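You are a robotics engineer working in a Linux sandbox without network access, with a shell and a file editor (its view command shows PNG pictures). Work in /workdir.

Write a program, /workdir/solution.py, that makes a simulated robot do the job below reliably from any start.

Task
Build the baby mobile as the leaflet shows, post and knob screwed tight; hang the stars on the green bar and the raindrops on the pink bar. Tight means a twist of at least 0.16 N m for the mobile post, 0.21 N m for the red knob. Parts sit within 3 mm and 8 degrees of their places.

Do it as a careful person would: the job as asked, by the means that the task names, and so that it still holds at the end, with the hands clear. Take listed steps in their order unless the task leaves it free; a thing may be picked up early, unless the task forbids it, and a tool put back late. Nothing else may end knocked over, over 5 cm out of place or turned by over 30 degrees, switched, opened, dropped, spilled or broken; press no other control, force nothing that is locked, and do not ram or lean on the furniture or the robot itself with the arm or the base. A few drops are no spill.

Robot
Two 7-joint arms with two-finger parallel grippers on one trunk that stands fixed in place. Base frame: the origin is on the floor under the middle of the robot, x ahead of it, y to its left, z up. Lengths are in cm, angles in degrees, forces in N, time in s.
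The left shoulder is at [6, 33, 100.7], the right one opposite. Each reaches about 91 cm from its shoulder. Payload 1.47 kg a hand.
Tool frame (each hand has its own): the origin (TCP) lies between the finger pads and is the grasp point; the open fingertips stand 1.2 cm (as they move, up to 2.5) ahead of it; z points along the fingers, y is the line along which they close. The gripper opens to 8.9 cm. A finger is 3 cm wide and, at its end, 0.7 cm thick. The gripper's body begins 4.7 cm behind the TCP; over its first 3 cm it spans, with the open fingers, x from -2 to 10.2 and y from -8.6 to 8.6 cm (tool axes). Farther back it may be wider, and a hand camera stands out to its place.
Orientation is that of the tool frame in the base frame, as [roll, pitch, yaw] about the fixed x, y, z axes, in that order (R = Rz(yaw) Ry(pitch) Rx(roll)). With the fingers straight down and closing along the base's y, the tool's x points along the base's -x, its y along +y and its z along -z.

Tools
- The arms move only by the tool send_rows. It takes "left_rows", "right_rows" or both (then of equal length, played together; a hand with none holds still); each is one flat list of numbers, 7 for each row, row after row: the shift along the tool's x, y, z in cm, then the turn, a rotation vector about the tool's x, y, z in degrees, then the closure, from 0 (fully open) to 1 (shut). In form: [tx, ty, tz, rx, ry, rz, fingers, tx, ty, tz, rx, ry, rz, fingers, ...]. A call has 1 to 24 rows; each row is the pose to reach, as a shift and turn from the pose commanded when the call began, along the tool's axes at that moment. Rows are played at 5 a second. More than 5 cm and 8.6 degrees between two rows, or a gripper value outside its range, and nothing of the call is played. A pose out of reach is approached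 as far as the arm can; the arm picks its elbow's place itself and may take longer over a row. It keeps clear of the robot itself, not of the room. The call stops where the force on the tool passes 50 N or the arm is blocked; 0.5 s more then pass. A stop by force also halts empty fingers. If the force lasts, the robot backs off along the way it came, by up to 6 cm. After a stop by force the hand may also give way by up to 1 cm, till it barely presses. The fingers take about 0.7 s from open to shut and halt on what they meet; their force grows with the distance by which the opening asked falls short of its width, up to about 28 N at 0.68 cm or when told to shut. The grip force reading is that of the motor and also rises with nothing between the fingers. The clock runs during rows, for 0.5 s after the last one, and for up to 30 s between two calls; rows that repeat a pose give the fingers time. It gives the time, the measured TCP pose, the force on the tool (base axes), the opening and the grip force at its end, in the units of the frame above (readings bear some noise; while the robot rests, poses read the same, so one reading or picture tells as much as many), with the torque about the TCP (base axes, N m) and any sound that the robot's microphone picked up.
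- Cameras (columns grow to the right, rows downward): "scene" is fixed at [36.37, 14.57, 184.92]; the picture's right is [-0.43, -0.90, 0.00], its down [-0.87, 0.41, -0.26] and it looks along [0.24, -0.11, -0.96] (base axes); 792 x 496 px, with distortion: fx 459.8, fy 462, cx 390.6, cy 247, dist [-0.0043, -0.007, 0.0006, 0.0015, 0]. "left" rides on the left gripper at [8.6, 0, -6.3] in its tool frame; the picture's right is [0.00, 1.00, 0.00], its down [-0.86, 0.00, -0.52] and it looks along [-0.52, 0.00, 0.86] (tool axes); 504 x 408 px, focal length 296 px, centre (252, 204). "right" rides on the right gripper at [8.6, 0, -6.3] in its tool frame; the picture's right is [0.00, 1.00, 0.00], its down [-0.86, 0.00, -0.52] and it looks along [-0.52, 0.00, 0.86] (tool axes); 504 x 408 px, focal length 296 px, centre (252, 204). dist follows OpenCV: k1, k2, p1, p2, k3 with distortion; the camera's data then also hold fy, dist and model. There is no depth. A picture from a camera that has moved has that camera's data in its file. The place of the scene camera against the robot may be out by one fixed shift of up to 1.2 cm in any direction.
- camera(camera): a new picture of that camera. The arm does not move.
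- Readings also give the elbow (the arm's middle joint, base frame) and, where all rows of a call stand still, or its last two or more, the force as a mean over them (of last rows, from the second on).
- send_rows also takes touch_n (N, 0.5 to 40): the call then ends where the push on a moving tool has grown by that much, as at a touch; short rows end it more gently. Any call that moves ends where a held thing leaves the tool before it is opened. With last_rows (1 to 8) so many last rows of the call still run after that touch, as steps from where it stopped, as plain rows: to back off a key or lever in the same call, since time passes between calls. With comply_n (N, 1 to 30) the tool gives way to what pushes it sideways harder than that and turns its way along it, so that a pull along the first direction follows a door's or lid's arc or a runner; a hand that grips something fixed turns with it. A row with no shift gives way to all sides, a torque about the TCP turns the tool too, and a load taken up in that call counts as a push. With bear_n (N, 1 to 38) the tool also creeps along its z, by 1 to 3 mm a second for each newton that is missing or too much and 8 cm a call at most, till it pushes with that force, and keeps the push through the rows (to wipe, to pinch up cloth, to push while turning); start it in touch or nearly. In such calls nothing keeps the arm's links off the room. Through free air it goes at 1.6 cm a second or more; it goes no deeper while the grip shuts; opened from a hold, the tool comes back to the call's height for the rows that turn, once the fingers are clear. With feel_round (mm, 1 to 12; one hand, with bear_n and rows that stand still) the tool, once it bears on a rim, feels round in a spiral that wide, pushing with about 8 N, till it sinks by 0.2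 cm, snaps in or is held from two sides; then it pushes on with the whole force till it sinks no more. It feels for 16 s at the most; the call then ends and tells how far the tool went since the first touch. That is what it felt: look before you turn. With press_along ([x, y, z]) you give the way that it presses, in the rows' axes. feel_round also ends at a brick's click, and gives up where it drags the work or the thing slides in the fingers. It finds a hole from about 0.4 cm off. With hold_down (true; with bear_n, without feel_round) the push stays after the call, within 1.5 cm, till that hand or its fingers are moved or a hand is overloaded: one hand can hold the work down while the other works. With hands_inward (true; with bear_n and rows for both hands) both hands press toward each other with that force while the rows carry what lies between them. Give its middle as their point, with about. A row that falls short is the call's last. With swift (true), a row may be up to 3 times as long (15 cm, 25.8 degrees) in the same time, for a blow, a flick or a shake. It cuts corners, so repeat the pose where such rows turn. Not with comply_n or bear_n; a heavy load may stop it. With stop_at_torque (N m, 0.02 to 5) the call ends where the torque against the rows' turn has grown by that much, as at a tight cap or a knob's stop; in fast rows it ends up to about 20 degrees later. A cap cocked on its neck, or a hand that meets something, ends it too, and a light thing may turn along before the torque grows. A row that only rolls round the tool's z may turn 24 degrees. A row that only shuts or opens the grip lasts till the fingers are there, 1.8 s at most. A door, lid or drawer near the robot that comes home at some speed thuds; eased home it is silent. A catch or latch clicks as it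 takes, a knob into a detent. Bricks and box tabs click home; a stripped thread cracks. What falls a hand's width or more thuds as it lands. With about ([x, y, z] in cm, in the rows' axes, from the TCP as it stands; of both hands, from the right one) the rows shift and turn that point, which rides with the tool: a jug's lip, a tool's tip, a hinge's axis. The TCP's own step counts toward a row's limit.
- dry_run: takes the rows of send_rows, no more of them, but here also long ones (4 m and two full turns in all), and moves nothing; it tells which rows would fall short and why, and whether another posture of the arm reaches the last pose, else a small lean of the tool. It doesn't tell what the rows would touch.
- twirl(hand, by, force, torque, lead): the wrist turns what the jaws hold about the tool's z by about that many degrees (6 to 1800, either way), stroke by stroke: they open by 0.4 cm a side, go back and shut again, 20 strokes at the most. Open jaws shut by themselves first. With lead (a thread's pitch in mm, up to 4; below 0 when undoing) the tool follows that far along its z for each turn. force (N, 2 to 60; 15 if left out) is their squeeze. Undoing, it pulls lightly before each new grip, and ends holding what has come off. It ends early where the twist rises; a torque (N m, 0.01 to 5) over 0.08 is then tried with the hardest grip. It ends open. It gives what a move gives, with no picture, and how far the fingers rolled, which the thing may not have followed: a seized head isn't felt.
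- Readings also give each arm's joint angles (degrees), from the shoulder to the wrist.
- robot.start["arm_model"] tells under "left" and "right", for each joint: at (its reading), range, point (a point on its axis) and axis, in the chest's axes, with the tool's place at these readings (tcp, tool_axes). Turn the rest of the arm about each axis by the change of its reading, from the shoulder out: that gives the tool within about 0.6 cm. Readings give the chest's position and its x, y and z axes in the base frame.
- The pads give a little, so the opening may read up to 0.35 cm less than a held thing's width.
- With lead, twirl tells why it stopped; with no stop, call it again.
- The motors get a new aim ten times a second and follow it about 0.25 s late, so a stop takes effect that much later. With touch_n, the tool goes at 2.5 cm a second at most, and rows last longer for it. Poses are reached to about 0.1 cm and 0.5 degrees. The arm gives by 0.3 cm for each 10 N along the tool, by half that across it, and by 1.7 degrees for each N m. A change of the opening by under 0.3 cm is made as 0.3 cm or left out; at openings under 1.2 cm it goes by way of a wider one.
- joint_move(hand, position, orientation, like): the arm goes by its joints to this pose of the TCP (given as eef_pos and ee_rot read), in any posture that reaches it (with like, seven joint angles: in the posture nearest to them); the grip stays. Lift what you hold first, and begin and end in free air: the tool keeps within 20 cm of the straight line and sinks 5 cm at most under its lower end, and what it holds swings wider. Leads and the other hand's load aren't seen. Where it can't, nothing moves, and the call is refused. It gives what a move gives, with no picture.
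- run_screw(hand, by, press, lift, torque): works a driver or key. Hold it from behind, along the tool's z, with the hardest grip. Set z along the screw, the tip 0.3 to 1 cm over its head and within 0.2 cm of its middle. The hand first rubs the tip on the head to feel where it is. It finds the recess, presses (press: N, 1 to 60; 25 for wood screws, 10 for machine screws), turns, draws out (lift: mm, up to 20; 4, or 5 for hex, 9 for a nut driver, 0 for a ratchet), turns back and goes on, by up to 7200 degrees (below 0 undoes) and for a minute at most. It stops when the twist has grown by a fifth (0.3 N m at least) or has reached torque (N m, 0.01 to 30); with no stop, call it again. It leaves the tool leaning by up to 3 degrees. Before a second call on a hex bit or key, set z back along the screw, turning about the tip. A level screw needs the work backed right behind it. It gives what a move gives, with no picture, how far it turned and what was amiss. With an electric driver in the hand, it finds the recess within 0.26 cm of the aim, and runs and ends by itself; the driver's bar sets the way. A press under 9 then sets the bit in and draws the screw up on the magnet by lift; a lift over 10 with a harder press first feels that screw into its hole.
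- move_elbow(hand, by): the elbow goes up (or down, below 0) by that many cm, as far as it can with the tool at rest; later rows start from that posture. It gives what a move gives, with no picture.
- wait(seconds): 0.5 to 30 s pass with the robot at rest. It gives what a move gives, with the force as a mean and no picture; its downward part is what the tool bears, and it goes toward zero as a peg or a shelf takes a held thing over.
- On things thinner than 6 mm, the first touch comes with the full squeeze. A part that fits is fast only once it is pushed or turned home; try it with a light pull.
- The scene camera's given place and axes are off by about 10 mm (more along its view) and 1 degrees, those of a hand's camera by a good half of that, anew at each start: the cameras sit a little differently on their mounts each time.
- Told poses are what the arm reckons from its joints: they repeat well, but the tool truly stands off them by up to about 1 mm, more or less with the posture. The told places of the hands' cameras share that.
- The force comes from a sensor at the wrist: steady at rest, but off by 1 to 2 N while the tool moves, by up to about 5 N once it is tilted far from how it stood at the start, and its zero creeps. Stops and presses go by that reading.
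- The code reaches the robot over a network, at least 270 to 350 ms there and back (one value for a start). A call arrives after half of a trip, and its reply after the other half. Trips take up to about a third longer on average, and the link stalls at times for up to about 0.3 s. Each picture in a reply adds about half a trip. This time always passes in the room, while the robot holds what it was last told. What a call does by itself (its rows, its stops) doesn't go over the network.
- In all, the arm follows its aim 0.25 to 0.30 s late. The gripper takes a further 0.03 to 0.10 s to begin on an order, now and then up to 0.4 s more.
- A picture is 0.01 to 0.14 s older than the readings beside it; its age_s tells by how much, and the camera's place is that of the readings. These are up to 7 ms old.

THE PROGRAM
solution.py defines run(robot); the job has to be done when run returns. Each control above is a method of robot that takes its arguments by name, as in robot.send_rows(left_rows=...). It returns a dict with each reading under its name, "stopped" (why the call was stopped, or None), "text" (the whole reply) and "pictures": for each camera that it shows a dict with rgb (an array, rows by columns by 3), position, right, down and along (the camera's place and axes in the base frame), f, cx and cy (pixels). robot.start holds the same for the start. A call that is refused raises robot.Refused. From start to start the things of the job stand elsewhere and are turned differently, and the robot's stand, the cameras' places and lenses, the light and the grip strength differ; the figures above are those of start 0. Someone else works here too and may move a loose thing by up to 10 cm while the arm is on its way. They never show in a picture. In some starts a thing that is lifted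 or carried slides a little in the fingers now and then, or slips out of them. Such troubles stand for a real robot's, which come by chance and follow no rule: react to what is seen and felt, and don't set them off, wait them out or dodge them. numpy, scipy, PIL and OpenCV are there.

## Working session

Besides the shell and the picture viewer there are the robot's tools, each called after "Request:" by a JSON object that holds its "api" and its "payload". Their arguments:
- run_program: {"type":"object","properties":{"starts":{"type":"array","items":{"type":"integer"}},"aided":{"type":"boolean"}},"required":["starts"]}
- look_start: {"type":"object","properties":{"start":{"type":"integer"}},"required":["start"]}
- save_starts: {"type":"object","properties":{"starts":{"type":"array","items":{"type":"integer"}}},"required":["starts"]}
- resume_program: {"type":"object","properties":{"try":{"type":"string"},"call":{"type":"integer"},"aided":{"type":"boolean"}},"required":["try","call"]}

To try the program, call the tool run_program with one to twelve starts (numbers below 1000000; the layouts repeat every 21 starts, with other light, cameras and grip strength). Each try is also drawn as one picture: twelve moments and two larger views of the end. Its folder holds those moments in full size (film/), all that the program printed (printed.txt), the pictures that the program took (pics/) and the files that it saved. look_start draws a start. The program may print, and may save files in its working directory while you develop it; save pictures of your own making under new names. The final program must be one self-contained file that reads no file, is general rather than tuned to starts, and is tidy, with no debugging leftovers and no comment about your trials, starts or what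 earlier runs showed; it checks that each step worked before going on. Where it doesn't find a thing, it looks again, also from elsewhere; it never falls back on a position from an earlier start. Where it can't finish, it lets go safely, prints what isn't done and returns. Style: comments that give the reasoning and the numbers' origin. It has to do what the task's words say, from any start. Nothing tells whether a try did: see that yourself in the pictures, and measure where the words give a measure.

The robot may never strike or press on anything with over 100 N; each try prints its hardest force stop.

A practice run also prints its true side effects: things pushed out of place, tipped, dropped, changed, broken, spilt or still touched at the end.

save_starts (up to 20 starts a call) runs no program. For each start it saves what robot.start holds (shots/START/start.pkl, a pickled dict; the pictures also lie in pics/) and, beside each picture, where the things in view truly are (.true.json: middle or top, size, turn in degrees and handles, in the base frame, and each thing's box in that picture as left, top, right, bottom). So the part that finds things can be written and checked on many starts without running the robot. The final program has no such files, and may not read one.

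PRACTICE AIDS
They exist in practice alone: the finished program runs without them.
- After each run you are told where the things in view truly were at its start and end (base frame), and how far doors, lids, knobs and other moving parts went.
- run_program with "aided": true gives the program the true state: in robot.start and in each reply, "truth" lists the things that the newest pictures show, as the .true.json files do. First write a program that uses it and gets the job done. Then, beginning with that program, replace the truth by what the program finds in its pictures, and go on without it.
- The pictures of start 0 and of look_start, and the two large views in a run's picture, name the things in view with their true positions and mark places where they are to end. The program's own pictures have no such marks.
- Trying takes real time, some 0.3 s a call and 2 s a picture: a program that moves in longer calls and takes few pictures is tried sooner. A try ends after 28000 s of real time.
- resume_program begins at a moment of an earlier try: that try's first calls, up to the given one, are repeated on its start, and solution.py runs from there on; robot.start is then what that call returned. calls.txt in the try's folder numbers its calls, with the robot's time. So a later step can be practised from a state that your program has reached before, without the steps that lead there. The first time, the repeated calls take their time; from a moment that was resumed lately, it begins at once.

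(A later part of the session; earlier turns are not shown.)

```bash
cd /workdir; cat m/3_arm.py
```

```text
# ---------------------------------------------------------------- arm kinematics

class Chain:
    """One arm's joints, in degrees, from the model that the robot gives at the start."""

    def __init__(self, start, side):
        model = start['arm_model'][side]
        chest, tool = shift(start['chest position']), shift(model['tcp'])
        chest[:3, :3] = np.transpose(start['chest axes'])
        tool[:3, :3] = np.transpose(model['tool_axes'])
        self.tool = chest @ frame(tool[:3, 2], tool[:3, 0], place(tool))
        self.at, self.range = np.array(model['at']), np.array(model['range'])
        self.points = carry(chest, np.array(model['point']))
        self.axes = unit(np.array(model['axis']) @ chest[:3, :3].T)
        # With all joints at zero the arm stands straight up in the x-z plane.
        upright, points, axes = (part[0] for part in self.forward(np.zeros((1, 7))))
        self.shoulder = points[0]
        self.signs = np.sign(axes @ (Y + Z))
        links = np.diff(points[[0, 3, 4]], axis=0)
        self.lengths, self.slants = norm(links), np.arctan2(links[:, 0], links[:, 2])
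        self.wrist_side, _, self.wrist_back = np.abs(place(upright) - points[4])

    def forward(self, joints):
        """Tool poses, joint points and joint axes for a stack of joint angles."""
        steps = turn(((joints - self.at)[..., None] * self.axes).reshape(-1, 3)).reshape(-1, 7, 4, 4)
        steps[..., :3, 3] = self.points - np.einsum('njab,jb->nja', steps[..., :3, :3], self.points)
        for j in range(1, 7):
            steps[:, j] = steps[:, j - 1] @ steps[:, j]
        points = np.einsum('njab,jb->nja', steps[..., :3, :3], self.points) + place(steps)
        return steps[:, 6] @ self.tool, points, np.einsum('njab,jb->nja', steps[..., :3, :3], self.axes)

    def solve(self, poses):
        """Elbow-up joint angles for a stack of tool poses, and their strain (inf: out of reach)."""
        up, down = self.branch(poses, 1), self.branch(poses, -1)
        better = down[1] < up[1]
        return np.where(better[:, None], down[0], up[0]), np.where(better, down[1], up[1])

    def branch(self, poses, bend):
        """The wrist sits to the forearm's side of the tool's axis, so the two are found in turns."""
        along, (upper, fore) = poses[:, :3, 2], self.lengths
        back = place(poses) - self.wrist_back * along - self.shoulder
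        forearm = unit(back) - 0.4 * Z
        for _ in range(6):
            side = -bend * unit(forearm - along * np.sum(forearm * along, 1, keepdims=True))
            wrist = back + self.wrist_side * side
            out, span = unit(wrist * (X + Y)), norm(wrist)
            elbow = np.arccos(np.clip((span ** 2 - upper ** 2 - fore ** 2) / (2 * upper * fore), -1, 1))
            lean = (np.arctan2(norm(wrist[:, :2]), wrist[:, 2])
                    - np.arctan2(fore * np.sin(elbow), upper + fore * np.cos(elbow)))
            dip = (lean + elbow - self.slants[1])[:, None]
            before, forearm = forearm, out * np.sin(dip) + Z * np.cos(dip)
        hinge = np.cross(along, side)

        def roll(a, b, axis):
            return np.arctan2(np.sum(np.cross(a, b) * axis, 1), np.sum(a * b, 1))

        joints = np.degrees(np.column_stack([
            np.arctan2(out[:, 1], out[:, 0]), lean - self.slants[0], 0 * lean,
            elbow + self.slants[0] - self.slants[1], roll(np.cross(Z, out), hinge, forearm),
            roll(forearm, along, hinge), roll(-side, poses[:, :3, 0], along)])) * self.signs
        room = np.minimum(joints - self.range[:, 0], self.range[:, 1] - joints).min(1)
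        elbow, wrist_turn, wrist_bend = np.degrees(elbow), np.abs(joints[:, 4]), np.abs(joints[:, 5])
        reached = (elbow > 12) & (room > 12) & (wrist_turn < 135) & (norm(forearm - before) < 0.02)
        # A straight elbow or wrist leaves the arm no way to make small corrections.
        strain = (2 * ramp(elbow, 40, 10) ** 2 + ramp(room, 40, 10) + ramp(wrist_bend, 35, 10)
                  + (wrist_turn / 110) ** 2 + (joints[:, 6] / 220) ** 2 + 0.5 * (bend < 0))
        return joints, np.where(reached, strain, np.inf)

    def follow(self, poses, joints):
        """The joint angles by which the robot will track these rows, or None if it cannot.

        Like its controller, this takes the least joint motion from each row to the next.
        """
        path = []
        for pose in poses:
            before = joints
            for _ in range(8):
                now, points, axes = (part[0] for part in self.forward(joints[None]))
                error = np.r_[(place(pose) - place(now)) / 30,
                              np.radians(rotation_vector(pose @ inverse(now)))]
                if norm(error) < 2e-3:
                    break
                jacobian = np.vstack([np.cross(axes, place(now) - points).T / 30, axes.T])
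                joints = joints + np.degrees(
                    jacobian.T @ np.linalg.solve(jacobian @ jacobian.T + 1e-3 * np.eye(6), error))
            room = np.minimum(joints - self.range[:, 0], self.range[:, 1] - joints).min()
            if norm(error) > 4e-3 or room < 2 or np.abs(joints - before).max() > 25:
                return None
            path.append(joints)

    def links(self, joints):
        """Balls along the forearm and wrist, for a stack of joint angles."""
        points = self.forward(joints)[1]
        share = np.linspace(0, 1, 5)[:, None]
        return points[:, 3, None] * (1 - share) + points[:, 4, None] * share, np.full(5, 6.0)


def straight(start, goal, step=3.0, step_angle=7.0):
    """Rows along a straight line, with no more than these steps between them."""
    offset, vector = place(goal) - place(start), rotation_vector(goal @ inverse(start))
    count = int(max(norm(offset) / step, norm(vector) / step_angle)) + 1
    share = np.arange(1, count + 1)[:, None] / count
    poses = turn(share * vector) @ start
    poses[:, :3, 3] = place(start) + share * offset
    return poses


class Room:
    """What must not be touched: the table's plane and the skins of the given bodies."""

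    FAR = 4.0  # larger gaps are all as good

    def __init__(self, bodies):
        points = [carry(b.pose, b.shape.skin) for b in bodies] + [np.zeros((1, 3))]
        self.tree = cKDTree(np.vstack(points))

    def gap(self, centres, radii, table=True):
        """For each set of balls, its least distance from anything."""
        distance = self.tree.query(centres, distance_upper_bound=np.max(radii) + self.FAR)[0]
        if table:
            distance = np.minimum(distance, centres[..., 2] - TABLE)
        return np.minimum((distance - radii).min(-1), self.FAR)

    def hand_gap(self, poses, gap, table=True):
        balls = hand_balls(gap)
        return self.gap(carry(poses, balls[:, :3]), balls[:, 3], table)

    def body_gap(self, poses, shape, table=True):
        return self.gap(carry(poses, shape.skin[thin(shape.skin, 0.9)]), 0, table)


# ---------------------------------------------------------------- moving an arm

SPARE = 1.3  # how much wider than a part the fingers open


class Arm:
    """Moves one arm and keeps its latest readings."""

    def __init__(self, robot, side):
        self.robot, self.side = robot, side
        self.chain = Chain(robot.start, side)
        self.outward = np.sign(self.chain.shoulder[1])
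        self.closure, self.held, self.parked = 0.0, None, False
        self.gripped = self.first_seen = None  # the held part's pose at first: as aimed, as fitted
        self.missed = []  # poses that it did not get to
        self.random = np.random.default_rng(0)
        self.read(robot.start)
        self.camera = Camera(robot.start['pictures'][side], self.pose)

    def read(self, reply):
        def reading(name):
            return np.array(reply[f'{self.side}_{name}'], float)

        self.pose = shift(reading('eef_pos'))
        self.pose[:3, :3] = Rotation.from_euler('xyz', reading('ee_rot'), degrees=True).as_matrix()
        self.joints, self.gap = reading('joint angles'), float(reading('finger_gap'))
        self.force, self.torque = reading('contact_force'), reading('torque')

    def rest(self):
        self.read(self.robot.wait(seconds=0.5))

    def look(self):
        """A View from the hand, taken at rest so that picture and reading agree."""
        self.rest()
        picture = self.robot.camera(camera=self.side)['pictures'][self.side]
        fingers = [Body('finger', shape, shift((0, side * self.gap / 2, fingertip(self.gap))), self)
                   for shape, side in zip(FINGERS, (-1, 1))]
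        return View(picture, self.camera, self.pose, fingers)

    def send(self, poses, **options):
        """Plays the poses as rows; tells why it stopped, if it did.

        Rows count from the measured pose, so each call also makes up for the last one's error.
        """
        for first in range(0, len(poses), 24):
            if first and not alike(self.pose, poses[first], 5, 8.6):  # the most that a row may step
                return 'it fell short'
            steps = inverse(self.pose) @ np.array(poses[first:first + 24])
            rows = np.c_[place(steps), rotation_vector(steps), np.full(len(steps), self.closure)]
            reply = self.robot.send_rows(**{self.side + '_rows': rows.ravel().tolist()}, **options)
            self.read(reply)
            if self.held and self.gap < 0.3:
                lost = self.unload()
                lost.sure = False
                raise Trouble(f'the {lost.name} slipped out of the fingers')
            if reply['stopped']:
                return reply['stopped']
        return None

    def play(self, poses):
        self.parked = False
        stopped = self.send(poses)
        if stopped or norm(place(self.pose) - place(poses[-1])) > 1.0:
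            self.missed.append(poses[-1])
            raise Trouble(f'the {self.side} arm did not arrive: {stopped or "out of reach"}')

    def line(self, goal, step=3.0, step_angle=7.0):
        self.play(straight(self.pose, goal, step, step_angle))

    def settle(self, goal):
        """Goes to a near pose as exactly as the readings can tell."""
        for _ in range(3):
            self.line(goal, 1.5, 5)
            if alike(goal, self.pose, 0.035, 0.16):
                break

    def feel(self, goal, step=0.2, force=3.0):
        """Goes slowly toward the goal; True if it touched something on the way."""
        return bool(self.send(straight(self.pose, goal, step, 2), touch_n=force))

    def approach(self, goal):
        """Brings the empty fingers to a part, ready to stop should they meet something."""
        if not self.feel(goal, 0.4, 5):
            self.settle(goal)
        elif norm(place(goal) - place(self.pose)) > 0.4:
            self.missed.append(goal)
            raise Trouble(f'the {self.side} fingers met something')

    def fingers(self, gap):
        closure = float(np.clip(1 - gap / OPEN, 0, 1))
        if abs(closure - self.closure) > 0.01:
            self.closure = closure
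            self.send([self.pose])

    def grip(self, width):
        """Shuts the fingers; True if they stop at that width. The pads give by up to 0.35 cm."""
        self.fingers(0)
        return -0.5 < self.gap - width < 0.3

    def let_go(self, back):
        """Opens a little and draws the fingers back along their length."""
        if self.closure == 1:
            self.fingers(self.gap + SPARE)
        self.line(self.pose @ shift(-back * Z), 1.5)

    def unload(self):
        """Books the held body as lying where it is now."""
        body, self.held = self.held, None
        body.pose, body.holder = self.pose @ body.pose, None
        return body

    def upright(self, point, roll):
        """The tool pointing down at the point, rolled clockwise from the middle of the last joint."""
        pose = frame(-Z, point - self.chain.shoulder, point)
        return pose @ turn((roll + self.outward * self.chain.solve(pose[None])[0][0, 6]) * Z)

    def roll_to(self, goal, angle):
        """Rolls the empty hand by that angle about its own axis, and ends at the goal."""
        self.play(goal @ turns(Z, np.linspace(-angle, 0, int(abs(angle) / 20) + 2)))
        self.settle(goal)

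    def clearance(self, room, poses, joints):
        """The least distance of hand, forearm and load from anything, for each pose."""
        gaps = np.minimum(room.hand_gap(poses, self.gap), room.gap(*self.chain.links(joints)))
        if self.held:
            gaps = np.minimum(gaps, room.body_gap(poses @ self.held.pose, self.held.shape))
        # The arm's own column stands under its shoulder; the hand is about 12 cm in radius.
        return np.minimum(gaps, norm((place(poses) - self.chain.shoulder)[:, :2]) - 22)

    def rows_along(self, corners):
        """Evenly spaced rows, and their joint angles, along a polyline of joint angles."""
        joints = np.vstack([np.linspace(a, b, int(np.abs(b - a).max() / 2) + 2)
                            for a, b in zip(corners, corners[1:])])
        poses = self.chain.forward(joints)[0]
        steps = inverse(poses[:-1]) @ poses[1:]
        size = np.maximum(norm(place(steps)) / (3.0 if self.held else 4.0),
                          norm(rotation_vector(steps)) / 7.5)
        length = np.r_[0, np.cumsum(size)]
        marks = np.linspace(0, length[-1], int(length[-1]) + 2)
        joints = np.column_stack([np.interp(marks, length, column) for column in joints.T])
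        return self.chain.forward(joints)[0], joints

    def doorways(self, pose, joints, count):
        """Joint angles at the pose or, ever more often, at a pose 10 cm back from it or over it."""
        ways = (Z, -pose[:3, 2], unit((self.chain.shoulder - place(pose)) * (X + Y)))
        paths = (self.chain.follow(straight(pose, shift(10 * way) @ pose), joints) for way in ways)
        ends = np.array([joints] + [path[-1] for path in paths if path is not None])
        far = self.random.random(count) < np.linspace(-0.2, 2, count)
        return ends[far * self.random.integers(len(ends), size=count), None]

    def route(self, goal, room, hazard):
        """Rows to the goal that keep clear of the room, or None.

        It tries the straight way in joint space, then ever longer detours over random corners.
        hazard(points) is the price of carrying the load along those points.
        """
        (end,), (strain,) = self.chain.solve(goal[None])
        if strain == np.inf:
            return None
        start, count = self.joints, 600
        first, last = self.doorways(self.pose, start, count), self.doorways(goal, end, count)
        share = self.random.choice((0, 0.15, 0.35), (count, 2, 1)) * [[1], [-1]] + [[0], [1]]
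        detour = self.random.normal((0, -14, 0, 6, 0, 0, 0), (14, 14, 0, 18, 0, 10, 0), (count, 2, 7))
        detour[..., 5] -= detour[..., 1] + detour[..., 3]  # the wrist keeps the tool's pitch
        detour *= (2.5 * np.linspace(0, 1, count) ** 1.3)[:, None, None]
        middle = np.clip(first + share * (last - first) + detour, *(self.chain.range + (8, -8)).T)
        corners = np.concatenate([0 * first + start, first, middle, last, 0 * last + end], 1)
        halves = corners.repeat(2, 1)
        halves = (halves[:, 1:] + halves[:, :-1]) / 2
        points = place(self.chain.forward(halves.reshape(-1, 7))[0]).reshape(count, -1, 3)
        price = norm(np.diff(points, axis=1)).sum(1) + 0.1 * norm(np.diff(corners, axis=1)).sum(1)
        if self.held:
            price += hazard(points)
        at_ends = self.clearance(room, np.array([self.pose, goal]), np.array([start, end]))
        for margin in (2.5, 1.2):  # the arm cuts corners by about 1 cm
            for way in corners[np.argsort(price)]:
                poses, joints = self.rows_along(way)
                poses[-1] = goal
                gone = np.r_[0, np.cumsum(norm(np.diff(place(poses), axis=0)))]
                need = np.minimum(margin, np.minimum(at_ends[0] + gone / 8,
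                                                     at_ends[1] + (gone[-1] - gone) / 8) - 0.25)
                if (self.clearance(room, poses, joints) < need).any():
                    continue
                joints = self.chain.follow(poses, start)
                if joints is not None and room.gap(*self.chain.links(joints)).min() > 0.5:
                    return poses[1:]
        return None

    def strain(self, poses):
        """The price of each pose for this arm; poses like one that it has missed cost more."""
        strain = self.chain.solve(poses)[1]
        for missed in self.missed:
            parallel = norm((poses - missed)[:, :3, :3]).max(1) < 0.4
            strain += 3 * (parallel & (norm(place(poses) - place(missed)) < 12))
        return strain

    def park(self):
        """Also takes the elbow-up posture that all plans assume; rows slowly drift away from it."""
        joints = self.chain.solve(self.parking[None])[0][0]
        if np.abs(joints - self.joints).max() > 8:
            angles = Rotation.from_matrix(self.parking[:3, :3]).as_euler('xyz', degrees=True)
            self.read(self.robot.joint_move(hand=self.side, position=place(self.parking).tolist(),
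                                            orientation=angles.tolist(), like=joints.tolist()))
        self.parked = True

    @property
    def parking(self):
        """Beside the work, high over the table, the camera facing away from the robot."""
        return frame(-Z, X + 0.8 * self.outward * Y, self.chain.shoulder + (27, 23 * self.outward, 3))
```

```bash
cd /workdir; cat m/4_bench.py
```

```text
# ---------------------------------------------------------------- knowing where things are

SPOTS = grid(115, 0.6)[in_work_area(grid(115, 0.6))] + TABLE * Z
CLOSE = 0.55  # the share of an outline that has to lie on edges for a fit to be believed


class Bench:
    """The two arms, and what is known about the things on the table."""

    def __init__(self, robot):
        self.robot = robot
        self.arms = [Arm(robot, 'left'), Arm(robot, 'right')]
        self.scene_camera = Camera(robot.start['pictures']['scene'])
        self.leaflet, self.mobile = Body('leaflet', LEAFLET), Body('foot', FOOT)
        self.post, self.drum, self.knob = Body('post', POST), Body('drum', DRUM), Body('knob', KNOB)
        self.green, self.pink = Body('green bar', GREEN), Body('pink bar', PINK)
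        # Large things come first, so that small ones are not sought in their colours.
        self.bodies = [self.leaflet, self.mobile, self.green, self.pink, self.post,
                       Body('star', STAR), Body('star', STAR), Body('raindrop', RAINDROP),
                       Body('raindrop', RAINDROP), self.knob, self.drum]
        self.table = None

    def others(self, *bodies):
        return [b for b in self.bodies if b.pose is not None and not b.holder and b not in bodies]

    def hiding(self, body):
        """All that may hide the body from a hand's camera."""
        return self.others(body) + [a.held for a in self.arms if a.held and a.held is not body]

    def off_table(self, points):
        """How far points are outside the part of the table that is known to be there."""
        return (points[..., :2] @ self.table[:, :2].T + self.table[:, 2]).max(-1)

    def nearest_arm(self, point):
        return min(self.arms, key=lambda arm: level_distance(arm.chain.shoulder, point))

    # ------------------------------------------------------------ going places

    def go(self, arm, goal):
        """Moves an arm clear of everything, once the other one is out of its way."""
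        for other in self.arms:
            if other is not arm:
                self.park(other)
        self.travel(arm, goal)

    def travel(self, arm, goal):
        # A part that is dropped beyond the table's edge is lost for good.
        rows = arm.route(goal, Room(self.others()),
                         lambda points: np.maximum(self.off_table(points), 0).sum(1))
        if rows is None:
            arm.missed.append(goal)
            raise Trouble(f'the {arm.side} arm has no free way')
        arm.play(rows)
        if abs(arm.joints[2]) > 25:  # the elbow has swung out on the way
            arm.read(self.robot.move_elbow(hand=arm.side, by=15))

    def park(self, arm):
        if not arm.parked:
            self.travel(arm, arm.parking)
            arm.park()

    # ------------------------------------------------------------ looking

    def scene(self):
        return View(self.robot.camera(camera='scene')['pictures']['scene'], self.scene_camera)

    def sought(self, body, views, others, near=None, reach=15):
        """The best Fit of the body near a point or anywhere, or None."""
        spots = SPOTS if near is None else SPOTS[level_distance(SPOTS, near) < reach]
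        if body is not self.mobile:
            if self.mobile.pose is not None:  # it may have fallen on the foot
                spots = spots + np.outer(level_distance(spots, place(self.mobile.pose)) < 6.5, 2.4 * Z)
            return locate(body, views, others, spots)
        result = locate(Body('foot', FOOT), views, others, spots)
        if result is None or body.shape is FOOT:
            return result
        return self.turned(shift(place(result.body.pose) - place(body.pose)) @ body.pose, views, others)

    def turned(self, pose, views, others):
        """The best Fit of the mobile at this place, whichever way its bars point by now."""
        yaws = [0] if self.green in self.bodies else range(-90, 90, 15)
        return max((fit([self.mobile.at(each)], [STANDING], views, others, (2, 1, 0.5, 0.15))[0]
                    for each in pose @ turns(Z, yaws)), key=lambda each: each.worth)

    def believe(self, body, result, sure=True):
        """Takes over a fitted pose: for sure if the edges support it, else only as a hint."""
        if result is None or sure and result.support < CLOSE:
            return False
        body.pose, body.sure = result.body.pose, sure
        if body is self.mobile:
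            body.pose = frame(Z, body.pose[:3, 0], place(body.pose) * (X + Y) + TABLE * Z)
        return True

    def survey(self):
        """Finds everything, and learns how the three cameras really sit."""
        for arm in self.arms:
            arm.park()
            arm.fingers(OPEN)
        scene = self.scene()
        for body in self.bodies:
            self.believe(body, self.sought(body, [scene], self.others(body)), sure=False)
        views = [view for arm in self.arms for view in self.calibrate(arm)]
        for body in self.bodies[1:]:
            near = None if body.pose is None else body.middle
            nearest = views if near is None else sorted(
                views, key=lambda view: level_distance(place(view.tool), near))[:4]
            seen = [b for b in self.others(body) if b.sure or b is self.leaflet]
            self.believe(body, self.sought(body, nearest, seen, near, 7))
        seen = [body for body in self.bodies if body.sure]
        if len(seen) < 5:
            raise Trouble('too few parts are in sight')
        fit(seen, [FIXED] * len(seen), [scene], (), (4, 3, 2, 1.2, 0.6, 0.3), self.scene_camera)
        if not any(self.believe(self.leaflet, self.sought(self.leaflet, each, seen), sure=False)
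                   for each in ([scene], views)):
            raise Trouble('the leaflet is not in sight')
        base = carry(self.leaflet.pose, np.array([(x, y, 0) for x in (-19, 19) for y in (2, 17)]))
        self.table = table_sides(scene, np.vstack([base, *(body.middle for body in seen)]))

    def find_rest(self):
        """Seeks afresh what the hands have not seen yet; its first sighting may have been wrong."""
        rest = [body for body in self.bodies[1:] if not body.sure]
        for body in rest:
            body.pose = None
        for body in rest:
            self.find(body)

    def calibrate(self, arm):
        """Four views from one spot, a quarter roll apart.

        The camera's error turns with the hand while the parts stay put, so the fit can tell the
        two apart. The fingers, whose place is known, tie the camera to the tool.
        """
        middles = np.array([b.middle for b in self.others(self.leaflet)] + [65 * X])
        out = middles[np.argsort(level_distance(middles, arm.chain.shoulder))[:5]].mean(0)
        out = (out - arm.chain.shoulder) * (X + Y)
        spot = arm.chain.shoulder * (X + Y) + unit(out) * min(norm(out), 56) + (TABLE + 24) * Z
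        self.go(arm, arm.upright(spot, -135))
        views = [arm.look()]
        for _ in range(3):
            arm.roll_to(arm.pose @ turn(90 * Z), 90)
            views.append(arm.look())
        fingers, bare = views[0].fingers, [view.without_fingers() for view in views]
        fit(fingers, [FIXED] * 2, bare, (), (1.6, 1.2, 0.6, 0.3, 0.15), arm.camera)
        seen = []
        for body in self.others(self.leaflet):
            result = self.sought(body, views, seen + [b for b in self.others() if b is self.leaflet],
                                 body.middle, 7)
            seen += [result.body] if result else []
        slacks = [LEANING if body.shape is POST else LYING for body in seen]
        fit(seen + fingers, slacks + [FIXED] * 2, bare, camera=arm.camera)
        return views

    def refresh(self, view, *apart):
        """Checks that the things in view are where they were; someone may have moved one."""
        for body in self.others(*apart):
            if not view.inside(view.project(body.middle[None]))[0]:
                continue
            result, = fit([body], [LEVEL], [view], self.hiding(body), (0.6, 0.3, 0.15))
            if result.support > CLOSE or result.bad < 40 or body is self.leaflet:
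                continue
            if not self.believe(body, self.sought(body, [view], self.hiding(body), body.middle)):
                self.believe(body, self.sought(body, [self.scene()], self.others(body), body.middle),
                             sure=False)

    def sight(self, body, views):
        """Measures a loose body in close views; it is sought round its place if it is not there."""
        result = refit(body, views, self.hiding(body))
        if result.support < 0.8:  # it may even have moved between the views
            again = self.sought(body, views[-1:], self.hiding(body), body.middle)
            if again and again.support > result.support + 0.1:
                result = again
        if not self.believe(body, result):
            body.sure = False
            raise Trouble(f'the {body.name} is not where it was')

    def inspect(self, point):
        """Views of the point from two sides, by the nearer hand."""
        arm = self.nearest_arm(point)
        out = unit((point - arm.chain.shoulder) * (X + Y))
        ways = np.vstack([frame(out * np.sin(tilt) - Z * np.cos(tilt), out) @ turns(Z, range(0, 360, 30))
                          for tilt in np.radians((0, 20, 40))])
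        rays = carry(ways @ arm.camera.told, np.outer((28, 36, 48), Z))
        poses = (shift(point - rays) @ ways[:, None]).reshape(-1, 4, 4)
        lines = point - place(poses @ arm.camera.told)
        # While the place of the post or of the mobile is in doubt, the hand stays above their height.
        lowest = TABLE + (12 if self.post.sure and self.mobile.sure else 31)
        free = (Room(self.others()).hand_gap(poses, arm.gap) > 3) & (place(poses)[:, 2] > lowest)
        prices = np.where(free, arm.strain(poses) + norm(lines) / 15, np.inf)
        views = []
        for _ in range(2):
            best = prices.argmin()
            if prices[best] < np.inf:
                self.go(arm, poses[best])
                views.append(arm.look())
                prices += 3 * ramp(angle_between(lines, lines[best]), 45, 0)
        return views

    def find(self, body):
        """Looks from the scene camera, where the body was last, then all over the table."""
        for arm in self.arms:
            self.park(arm)
        hint = self.sought(body, [self.scene()], self.others(body))
        points = [b.middle for b in (hint and hint.body, body) if b and b.pose is not None]
        points = [point * (X + Y) + TABLE * Z for point in points]
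        self.believe(body, hint, sure=False)
        points += [spot for spot in grid(100, 25) + TABLE * Z if self.off_table(spot) < 12]
        for point in points:
            views = self.inspect(point)
            results = [self.sought(body, views, self.others(body))] if views else []
            if views and body is not self.mobile and level_distance(point, place(self.mobile.pose)) < 25:
                results += self.perched(body, views)
            # Chance matches with other things' edges are worth about 1.5, true ones 4 and more.
            results = [result for result in results if result and result.worth > 2.5]
            if self.believe(body, max(results, key=lambda result: result.worth, default=None)):
                return
        raise Trouble(f'the {body.name} is nowhere to be seen')

    def perched(self, body, views):
        """Fits of the body on the mobile, where it may have landed on or over its place."""
        yaws = range(-90, 90, 15) if body in (self.green, self.pink) else [0]
        return [fit([body.at(self.mobile.pose @ shift(height * Z) @ seat @ yaw)], [LEANING], views,
                    self.others(body))[0]
                for seat in PLACES[body.shape] for height in (0, 1.2) for yaw in turns(Z, yaws)]
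```

```bash
cd /workdir; cat m/5_handle.py
```

```text
# ---------------------------------------------------------------- taking and putting down

BACK = 5.0      # the straight way of the empty hand to and from a part
LIFT = 5.0 * Z  # the straight way of a part from and to the table
NEAR = 61.0     # within this distance of its shoulder a hand works upright over the mobile
FLOOR = 0.24    # the least height of the fingers over the table

# A place for a part in the mobile's frame, the way to it from free air, and its price.
Goal = namedtuple('Goal', 'seat entry price')
# What a part is fetched for. Screws have to be held from above, on their axis.
Errand = namedtuple('Errand', 'arms goals screw')


def usable(arm, room, pose, entry, holds, enough=np.inf):
    """The holds that work for a part at this pose, with what they cost there.

    The hand has to fit round the part, come and go along its own axis, and take the part along
    the entry. The cheapest holds are checked first, until there are enough.
    """
    tools = pose @ holds.poses
    prices = np.full(holds.count, np.inf)
    for width in np.unique(holds.widths):
        balls = np.vstack([hand_balls(width), hand_balls(width + SPARE)])
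        same = np.flatnonzero(holds.widths == width)
        lowest = (tools[same, 2, :3] @ balls[:, :3].T - balls[:, 3]).min(1) + tools[same, 2, 3]
        prices[same[lowest > TABLE + FLOOR]] = 0
    for stations in (tools, tools @ shift(-BACK * Z), shift(entry) @ tools):
        left = prices < np.inf
        prices[left] = np.maximum(prices[left], arm.strain(stations[left]) if left.any() else 0)
    # Fingers that point upward, or a camera below them, lose the table as a plain background.
    holds = holds.dearer(prices + 2 * ramp(tools[:, 2, 0], -0.2, -0.8) + 4 * ramp(tools[:, 2, 2], 0, 1))
    prices = np.full(holds.count, np.inf)
    for first in range(0, holds.count, 200):
        batch = holds.where(slice(first, first + 200))
        tools = pose @ batch.poses
        gaps = room.gap(*arm.chain.links(arm.chain.solve(tools)[0])) - 1.5
        for width in np.unique(batch.widths):
            same = batch.widths == width
            for share in (0, 0.5, 1):
                empty, loaded = tools[same] @ shift(-share * BACK * Z), shift(share * entry) @ tools[same]
                gaps[same] = np.min([gaps[same], room.hand_gap(empty, width + SPARE, False),
                                     room.hand_gap(loaded, width, False)], 0)
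        prices[first:first + 200] = np.where(gaps > 0.35, 2.5 * ramp(gaps, 2, 0.35) ** 2, np.inf)
        if np.isfinite(prices).sum() >= enough:
            break
    return holds.dearer(prices)


def on_axis(holds):
    """The holds from above whose TCP is on the part's axis, as nearly as a real grip gets."""
    return holds.where((holds.poses[:, 2, 2] < -0.99) & (norm(place(holds.poses)[:, :2]) < 0.55))


def cheapest(options):
    """The option whose last item, a Holds, has the lowest price; None if all are empty."""
    return min((option for option in options if option[-1].count),
               key=lambda option: option[-1].prices[0], default=None)


class Handling(Bench):
    """Gets parts into a hand in the way that their next step needs."""

    def builder(self):
        """The arm that stacks and screws: the one on the side where those parts lie."""
        parts = [b.middle for b in (self.post, self.drum, self.green, self.pink, self.knob)]
        return self.nearest_arm(np.mean(parts, 0))

    def user(self, part):
        return self.nearest_arm(part.middle) if part.shape in (STAR, RAINDROP) else self.builder

    def way_out(self, body):
        """How a loose part leaves its place: up, or off the peg that it hangs on."""
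        if body.pose[2, 3] < TABLE + 15:
            return LIFT * (body is not self.mobile)
        if body.shape in (STAR, RAINDROP):
            return 4 * unit((place(body.pose) - place(self.mobile.pose)) * (X + Y))
        return (TABLE + 28 - body.pose[2, 3]) * Z

    def ways_to_take(self, arm, body, room, holds):
        """Those of the holds that work where the body lies; if it is in a hand, the one it has."""
        if not body.holder:
            return usable(arm, room, body.pose, self.way_out(body), holds)
        own = Holds(inverse(body.pose)[None], np.array([arm.gap]), np.zeros(1))
        return own.where(np.array([body.holder is arm]))

    def plan(self, body, errand, room, base=None):
        """The cheapest (arm, goal, holds) that gets the body to a goal in one go, or None.

        base: the frame that the goals are given in, if it is not the mobile as it stands.
        """
        pose = self.mobile.pose if base is None else base
        suitable = on_axis if errand.screw else lambda holds: holds
        options = []
        for arm in errand.arms:
            holds = suitable(self.ways_to_take(arm, body, room, suitable(holds_of(body.shape))))
            options += [(arm, goal, usable(arm, room, pose @ goal.seat, pose[:3, :3] @ goal.entry,
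                                           holds.dearer(goal.price), 60)) for goal in errand.goals]
        return cheapest(options)

    def fetch(self, body, errand):
        """Gets the body into a hand that can take it to a goal; returns that arm and goal."""
        for _ in range(12):
            if not body.holder and not body.sure:
                self.find(body)
            firm = not body.holder or body.sure and self.check_grip(body.holder, body.holder.look())
            plan = firm and self.plan(body, errand, Room(self.others(body)))
            if not plan:
                self.move_aside(body, errand)
            elif body.holder:
                return plan[:2]
            else:
                self.take(plan[0], body, plan[2])
        raise Trouble(f'there is no way to hold the {body.name}')

    def take(self, arm, body, wanted):
        """Looks from afar and from near, grips the body by one of the holds, and lifts it."""
        holds, views = wanted, []
        for back in (14, BACK, BACK, BACK, BACK):
            station = body.pose @ holds.poses[:1] @ shift(-back * Z)
            if back > BACK and (arm.strain(station) > 3 or Room(self.others()).hand_gap(station, OPEN) < 2):
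                continue
            arm.fingers(holds.widths[0] + SPARE)
            self.go(arm, station[0])
            views = views[-1:] + [arm.look()]
            self.sight(body, views)
            self.refresh(views[-1], body)
            holds = self.ways_to_take(arm, body, Room(self.others(body)), wanted)
            if not holds.count:
                raise Trouble(f'the {body.name} cannot be taken as planned')
            steps = inverse(arm.pose) @ body.pose @ holds.poses @ shift(-BACK * Z)
            astray = norm(place(steps)) / 1.5 + norm(rotation_vector(steps)) / 12
            best = (holds.prices + 0.3 * astray).argmin()
            holds = holds.where([best])
            if astray[best] < 1.5:
                break
        else:
            raise Trouble(f'the {body.name} does not stay put')
        grasp, width, way_out = body.pose @ holds.poses[0], holds.widths[0], self.way_out(body)
        arm.fingers(width + SPARE)
        arm.line(grasp @ shift(-(BACK - 1) * Z))
        arm.approach(grasp)
        if not arm.grip(width):
            body.sure = False
            arm.missed.append(grasp)
            raise Trouble(f'the fingers did not get the {body.name}')
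        # The pads centre the part and square it up; along them it stays where it lay.
        short = inverse(arm.pose) @ grasp
        body.pose = shift(place(short) * (X + Z)) @ turn(rotation_vector(short) * Y) @ inverse(holds.poses[0])
        body.holder, arm.held = arm, body
        result, = fit([body], [GRIPPED], [arm.look()], self.others())
        arm.first_seen = result.body.pose if result.support > CLOSE else body.pose
        arm.gripped = body.pose = body.pose if alike(body.pose, arm.first_seen, 0.4, 4) else arm.first_seen
        arm.line(shift(way_out) @ arm.pose, 1.5)

    def check_grip(self, arm, view):
        """Measures how the part sits between the pads, since it may have slid or swung.

        One view from so near is off by up to 2 mm, but always alike: only the change since the
        first view of this grip counts.
        """
        body, others = arm.held, self.others()
        result, = fit([body.at(arm.first_seen)], [GRIPPED], [view], others)
        for steps, doubt in ((range(-1, 2), 0.8), (range(-4, 5), 0.65)):
            if result.support < doubt:
                swings = [0] if body.shape is KNOB else steps  # a near ball does not show its swing
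                poses = [shift((x, 0, z)) @ swing(body.pose, 2 * Z, 18 * k * Y)
                         for x, z, k in itertools.product(steps, (0, 1), swings)]
                best = max((fit([body.at(pose)], [GRIPPED], [view], others)[0] for pose in poses),
                           key=lambda each: each.worth)
                result = best if best.worth > 1.2 * result.worth else result
        if not self.believe(body, result):
            return False
        # A shift along the line of sight hardly shows, and the fit wanders by 5 mm that way.
        sight, change = unit(place(body.pose) - place(view.camera.told)), place(body.pose - arm.first_seen)
        still = alike(shift(-0.85 * sight * (sight @ change)) @ body.pose, arm.first_seen, 0.14, 2.6)
        body.pose = arm.gripped if still else body.pose @ inverse(arm.first_seen) @ arm.gripped
        return True

    def release(self, arm):
        """Lets go and backs off; returns a view of what was let go."""
        arm.unload()
        arm.let_go(BACK)
        return arm.look()

    def free_places(self, body, user, room, site):
        """(price, pose) of places on the table that suit the user's arm, cheapest first."""
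        here = carry(body.holder.pose, body.middle[None])[0] if body.holder else body.middle
        spots = grid(100, 2.5) + TABLE * Z
        spots = spots[self.off_table(spots) < -3]
        prices = (0.3 * np.maximum(np.abs(level_distance(spots, user.chain.shoulder) - 52) - 7, 0)
                  + 0.02 * level_distance(spots, here)
                  + 4 * ramp(level_distance(spots, site), 26, 10)    # the hand needs room there
                  + 2 * ramp(self.off_table(spots), -10, -3))         # it may be nudged, or roll
        spots, prices = spots[prices < prices.min() + 8], prices[prices < prices.min() + 8]
        core, found = 0.6 * body.shape.corners + 0.4 * body.shape.centre, []
        for number, rest in enumerate(body.shape.rests):
            for yaw in turns(Z, range(0, 360, 30)):
                poses = shift(spots) @ yaw @ rest
                gaps = room.body_gap(poses, body.shape, False)
                total = prices + 4 * number + 3 * ramp(gaps, 4, 1.5)
                good = np.flatnonzero((gaps > 1.5) & (self.off_table(carry(poses, core)).max(1) < -1))
                good = good[np.argsort(total[good])]
                good = good[np.sort(thin(spots[good], 7))[:8]]
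                found += zip(total[good], poses[good])
        return sorted(found, key=lambda each: each[0])

    def move_aside(self, body, errand, coming=()):
        """Puts the body where the errand can be done from, or else at least somewhere better.

        coming: bodies that stand for room that will be needed later; the last is the mobile.
        """
        room, later = Room(self.others(body)), Room([*self.others(body), *coming])
        ways = {arm: self.ways_to_take(arm, body, room, holds_of(body.shape)) for arm in self.arms}
        if not any(holds.count for holds in ways.values()):
            return self.free(body)
        site = place((self.mobile, *coming)[-1].pose)
        user = min(errand.arms, key=lambda arm: level_distance(arm.chain.shoulder, site))
        places, options = self.free_places(body, user, later, site), []
        for price, pose in places:
            option = cheapest((arm, pose, usable(arm, room, pose, LIFT, holds.dearer(price), 60))
                              for arm, holds in ways.items())
            options += [option] if option else []
            if len(options) == 30:
                break
        if not options:
            if body.holder:
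                raise Trouble(f'there is no place for the {body.name}')
            return self.free(body)

        def serves(pose, errand=errand, base=None):
            there = Body(body.name, body.shape, pose)
            return self.plan(there, errand, later, base) if errand.goals else self.handy(there, errand.arms, later)

        options.sort(key=lambda option: option[2].prices[0])
        choice = next((option for option in options if serves(option[1])), None)
        if not choice:  # it takes two moves, and the first has to lead on to a place that serves
            good = itertools.islice(filter(serves, (pose for _, pose in places[:48:5])), 4)
            onward = Errand(self.arms, [Goal(pose, LIFT, 0) for pose in good], False)
            choice = next((option for option in options if serves(option[1], onward, np.eye(4))), options[0])
        arm, pose, holds = choice
        if not body.holder:
            self.take(arm, body, holds)
        self.set_down(arm, pose)

    def handy(self, body, arms, room):
        """Whether one of the arms can take the body without much strain."""
        holds = holds_of(body.shape)
        return any((usable(arm, room, body.pose, LIFT, holds, 1).prices < 6).any() for arm in arms)

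    def set_down(self, arm, pose):
        body = arm.held
        self.go(arm, shift(LIFT) @ pose @ inverse(body.pose))
        view = arm.look()
        self.check_grip(arm, view)
        self.refresh(view)
        if Room(self.others()).body_gap(pose[None], body.shape, False) < 0.7:
            raise Trouble(f'the place for the {body.name} is taken')
        goal = pose @ inverse(body.pose)
        if not (arm.feel(shift(1.0 * Z) @ goal, 0.4, 6) or arm.feel(shift(-0.8 * Z) @ goal, 0.12)):
            raise Trouble(f'the {body.name} did not meet the table')
        view = self.release(arm)
        body.pose = pose
        self.sight(body, [view])

    def free(self, body):
        """Helps a part that no hand can take: by a push, or by taking a neighbour away."""
        room, shoulder = Room(self.others(body)), self.nearest_arm(body.middle).chain.shoulder
        offsets = []
        for offset in carry(turns(Z, range(0, 360, 20)), np.outer((2.5, 5), X)).reshape(-1, 3):
            poses = shift(np.linspace(0 * offset, offset, 6)) @ body.pose
            gaps = np.minimum(room.body_gap(poses, body.shape, False), 2.5)  # room for a finger
            there = body.at(poses[-1])
            before, after = (max(level_distance(b.middle, shoulder), NEAR) for b in (body, there))
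            if (gaps.min() > min(gaps[0], 1) - 0.2
                    and self.off_table(there.middle) < max(self.off_table(body.middle), -2)):
                gain = before - after + gaps[-1] - gaps[0] + 6 * self.handy(there, self.arms, room)
                offsets += [(gain, offset)] if gain > 1.5 else []
        for _, offset in sorted(offsets, key=lambda each: -each[0]):
            ways = [way for arm in self.arms for way in self.ways_to_push(arm, body, offset, room)]
            if ways:
                return self.push(body, *min(ways, key=lambda way: way[0])[1:])
        own = Room([body])
        near = [b for b in self.others(body, self.leaflet, self.mobile)
                if own.body_gap(b.pose[None], b.shape, False)[0] < Room.FAR
                and self.handy(b, self.arms, Room(self.others(b)))]
        if not near:
            raise Trouble(f'the {body.name} is out of reach')
        neighbour = min(near, key=lambda b: level_distance(b.middle, shoulder))
        lane = shift(np.outer((0, 5, 10), unit((shoulder - body.middle) * (X + Y)))) @ body.pose
        return self.clear_away(neighbour, [body.at(pose) for pose in lane], self.mobile.pose)

    def ways_to_push(self, arm, body, offset, room):
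        """(price, arm, start, end) for the shut fingers to push the body by that offset."""
        own, tips, way = Room([body]), hand_balls(0), unit(offset)
        out, across = unit((body.middle - arm.chain.shoulder) * (X + Y)), np.cross(Z, way)
        breadth = np.ptp(carry(body.pose, body.shape.skin) @ across)
        leans = [toward(heading(out) + aside) * np.tan(np.radians(tilt))
                 for tilt in (20, 32, 43) for aside in (0, -45, 45)]
        for share, lean, roll in itertools.product(
                (0, -0.3, 0.3) if breadth > 12 else (0,), [0, *leans], range(0, 360, 90)):
            tool = frame(lean - Z, way) @ turn(roll * Z)
            height = TABLE + 0.4 - (carry(tool, tips[:, :3])[:, 2] - tips[:, 3]).min()
            aim = (body.middle + share * breadth * across - fingertip(0) * tool[:3, 2]) * (X + Y) + height * Z
            poses = shift(aim - np.outer(np.arange(body.shape.radius + 6, 0, -0.4), way)) @ tool
            free = np.minimum.accumulate(own.hand_gap(poses, 0, False)) > 1.0
            if free[0] and not free[-1]:
                start = poses[free.sum() - 1]
                path = shift([LIFT, *np.linspace(0 * way, offset + way, 5)]) @ start
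                price = arm.strain(path).max() + 2 * abs(share)
                if price < np.inf and min(room.hand_gap(path, 0, False).min(),
                                          room.gap(*arm.chain.links(arm.chain.solve(path)[0])).min() - 1) > 0.5:
                    yield price, arm, start, path[-1]

    def push(self, body, arm, start, end):
        arm.fingers(0)
        self.go(arm, shift(LIFT) @ start)
        was = body.middle
        self.sight(body, [arm.look()])
        if level_distance(was, body.middle) < 0.7:
            arm.approach(start)
            arm.feel(end, 0.4, 8)
            way = place(arm.pose) - place(start)
            body.pose, body.sure = shift(0.8 * way * (X + Y)) @ body.pose, False
            arm.line(shift(-0.8 * unit(way)) @ arm.pose)
            arm.line(shift(LIFT) @ arm.pose)

    def clear_away(self, part, lane, site):
        """Takes a part out of a lane of bodies, and away from the mobile that will stand at the site."""
        if not part.sure:
            self.find(part)
        self.move_aside(part, Errand([self.user(part)], [], False), [*lane, Body('mobile', ENVELOPE, site)])
```

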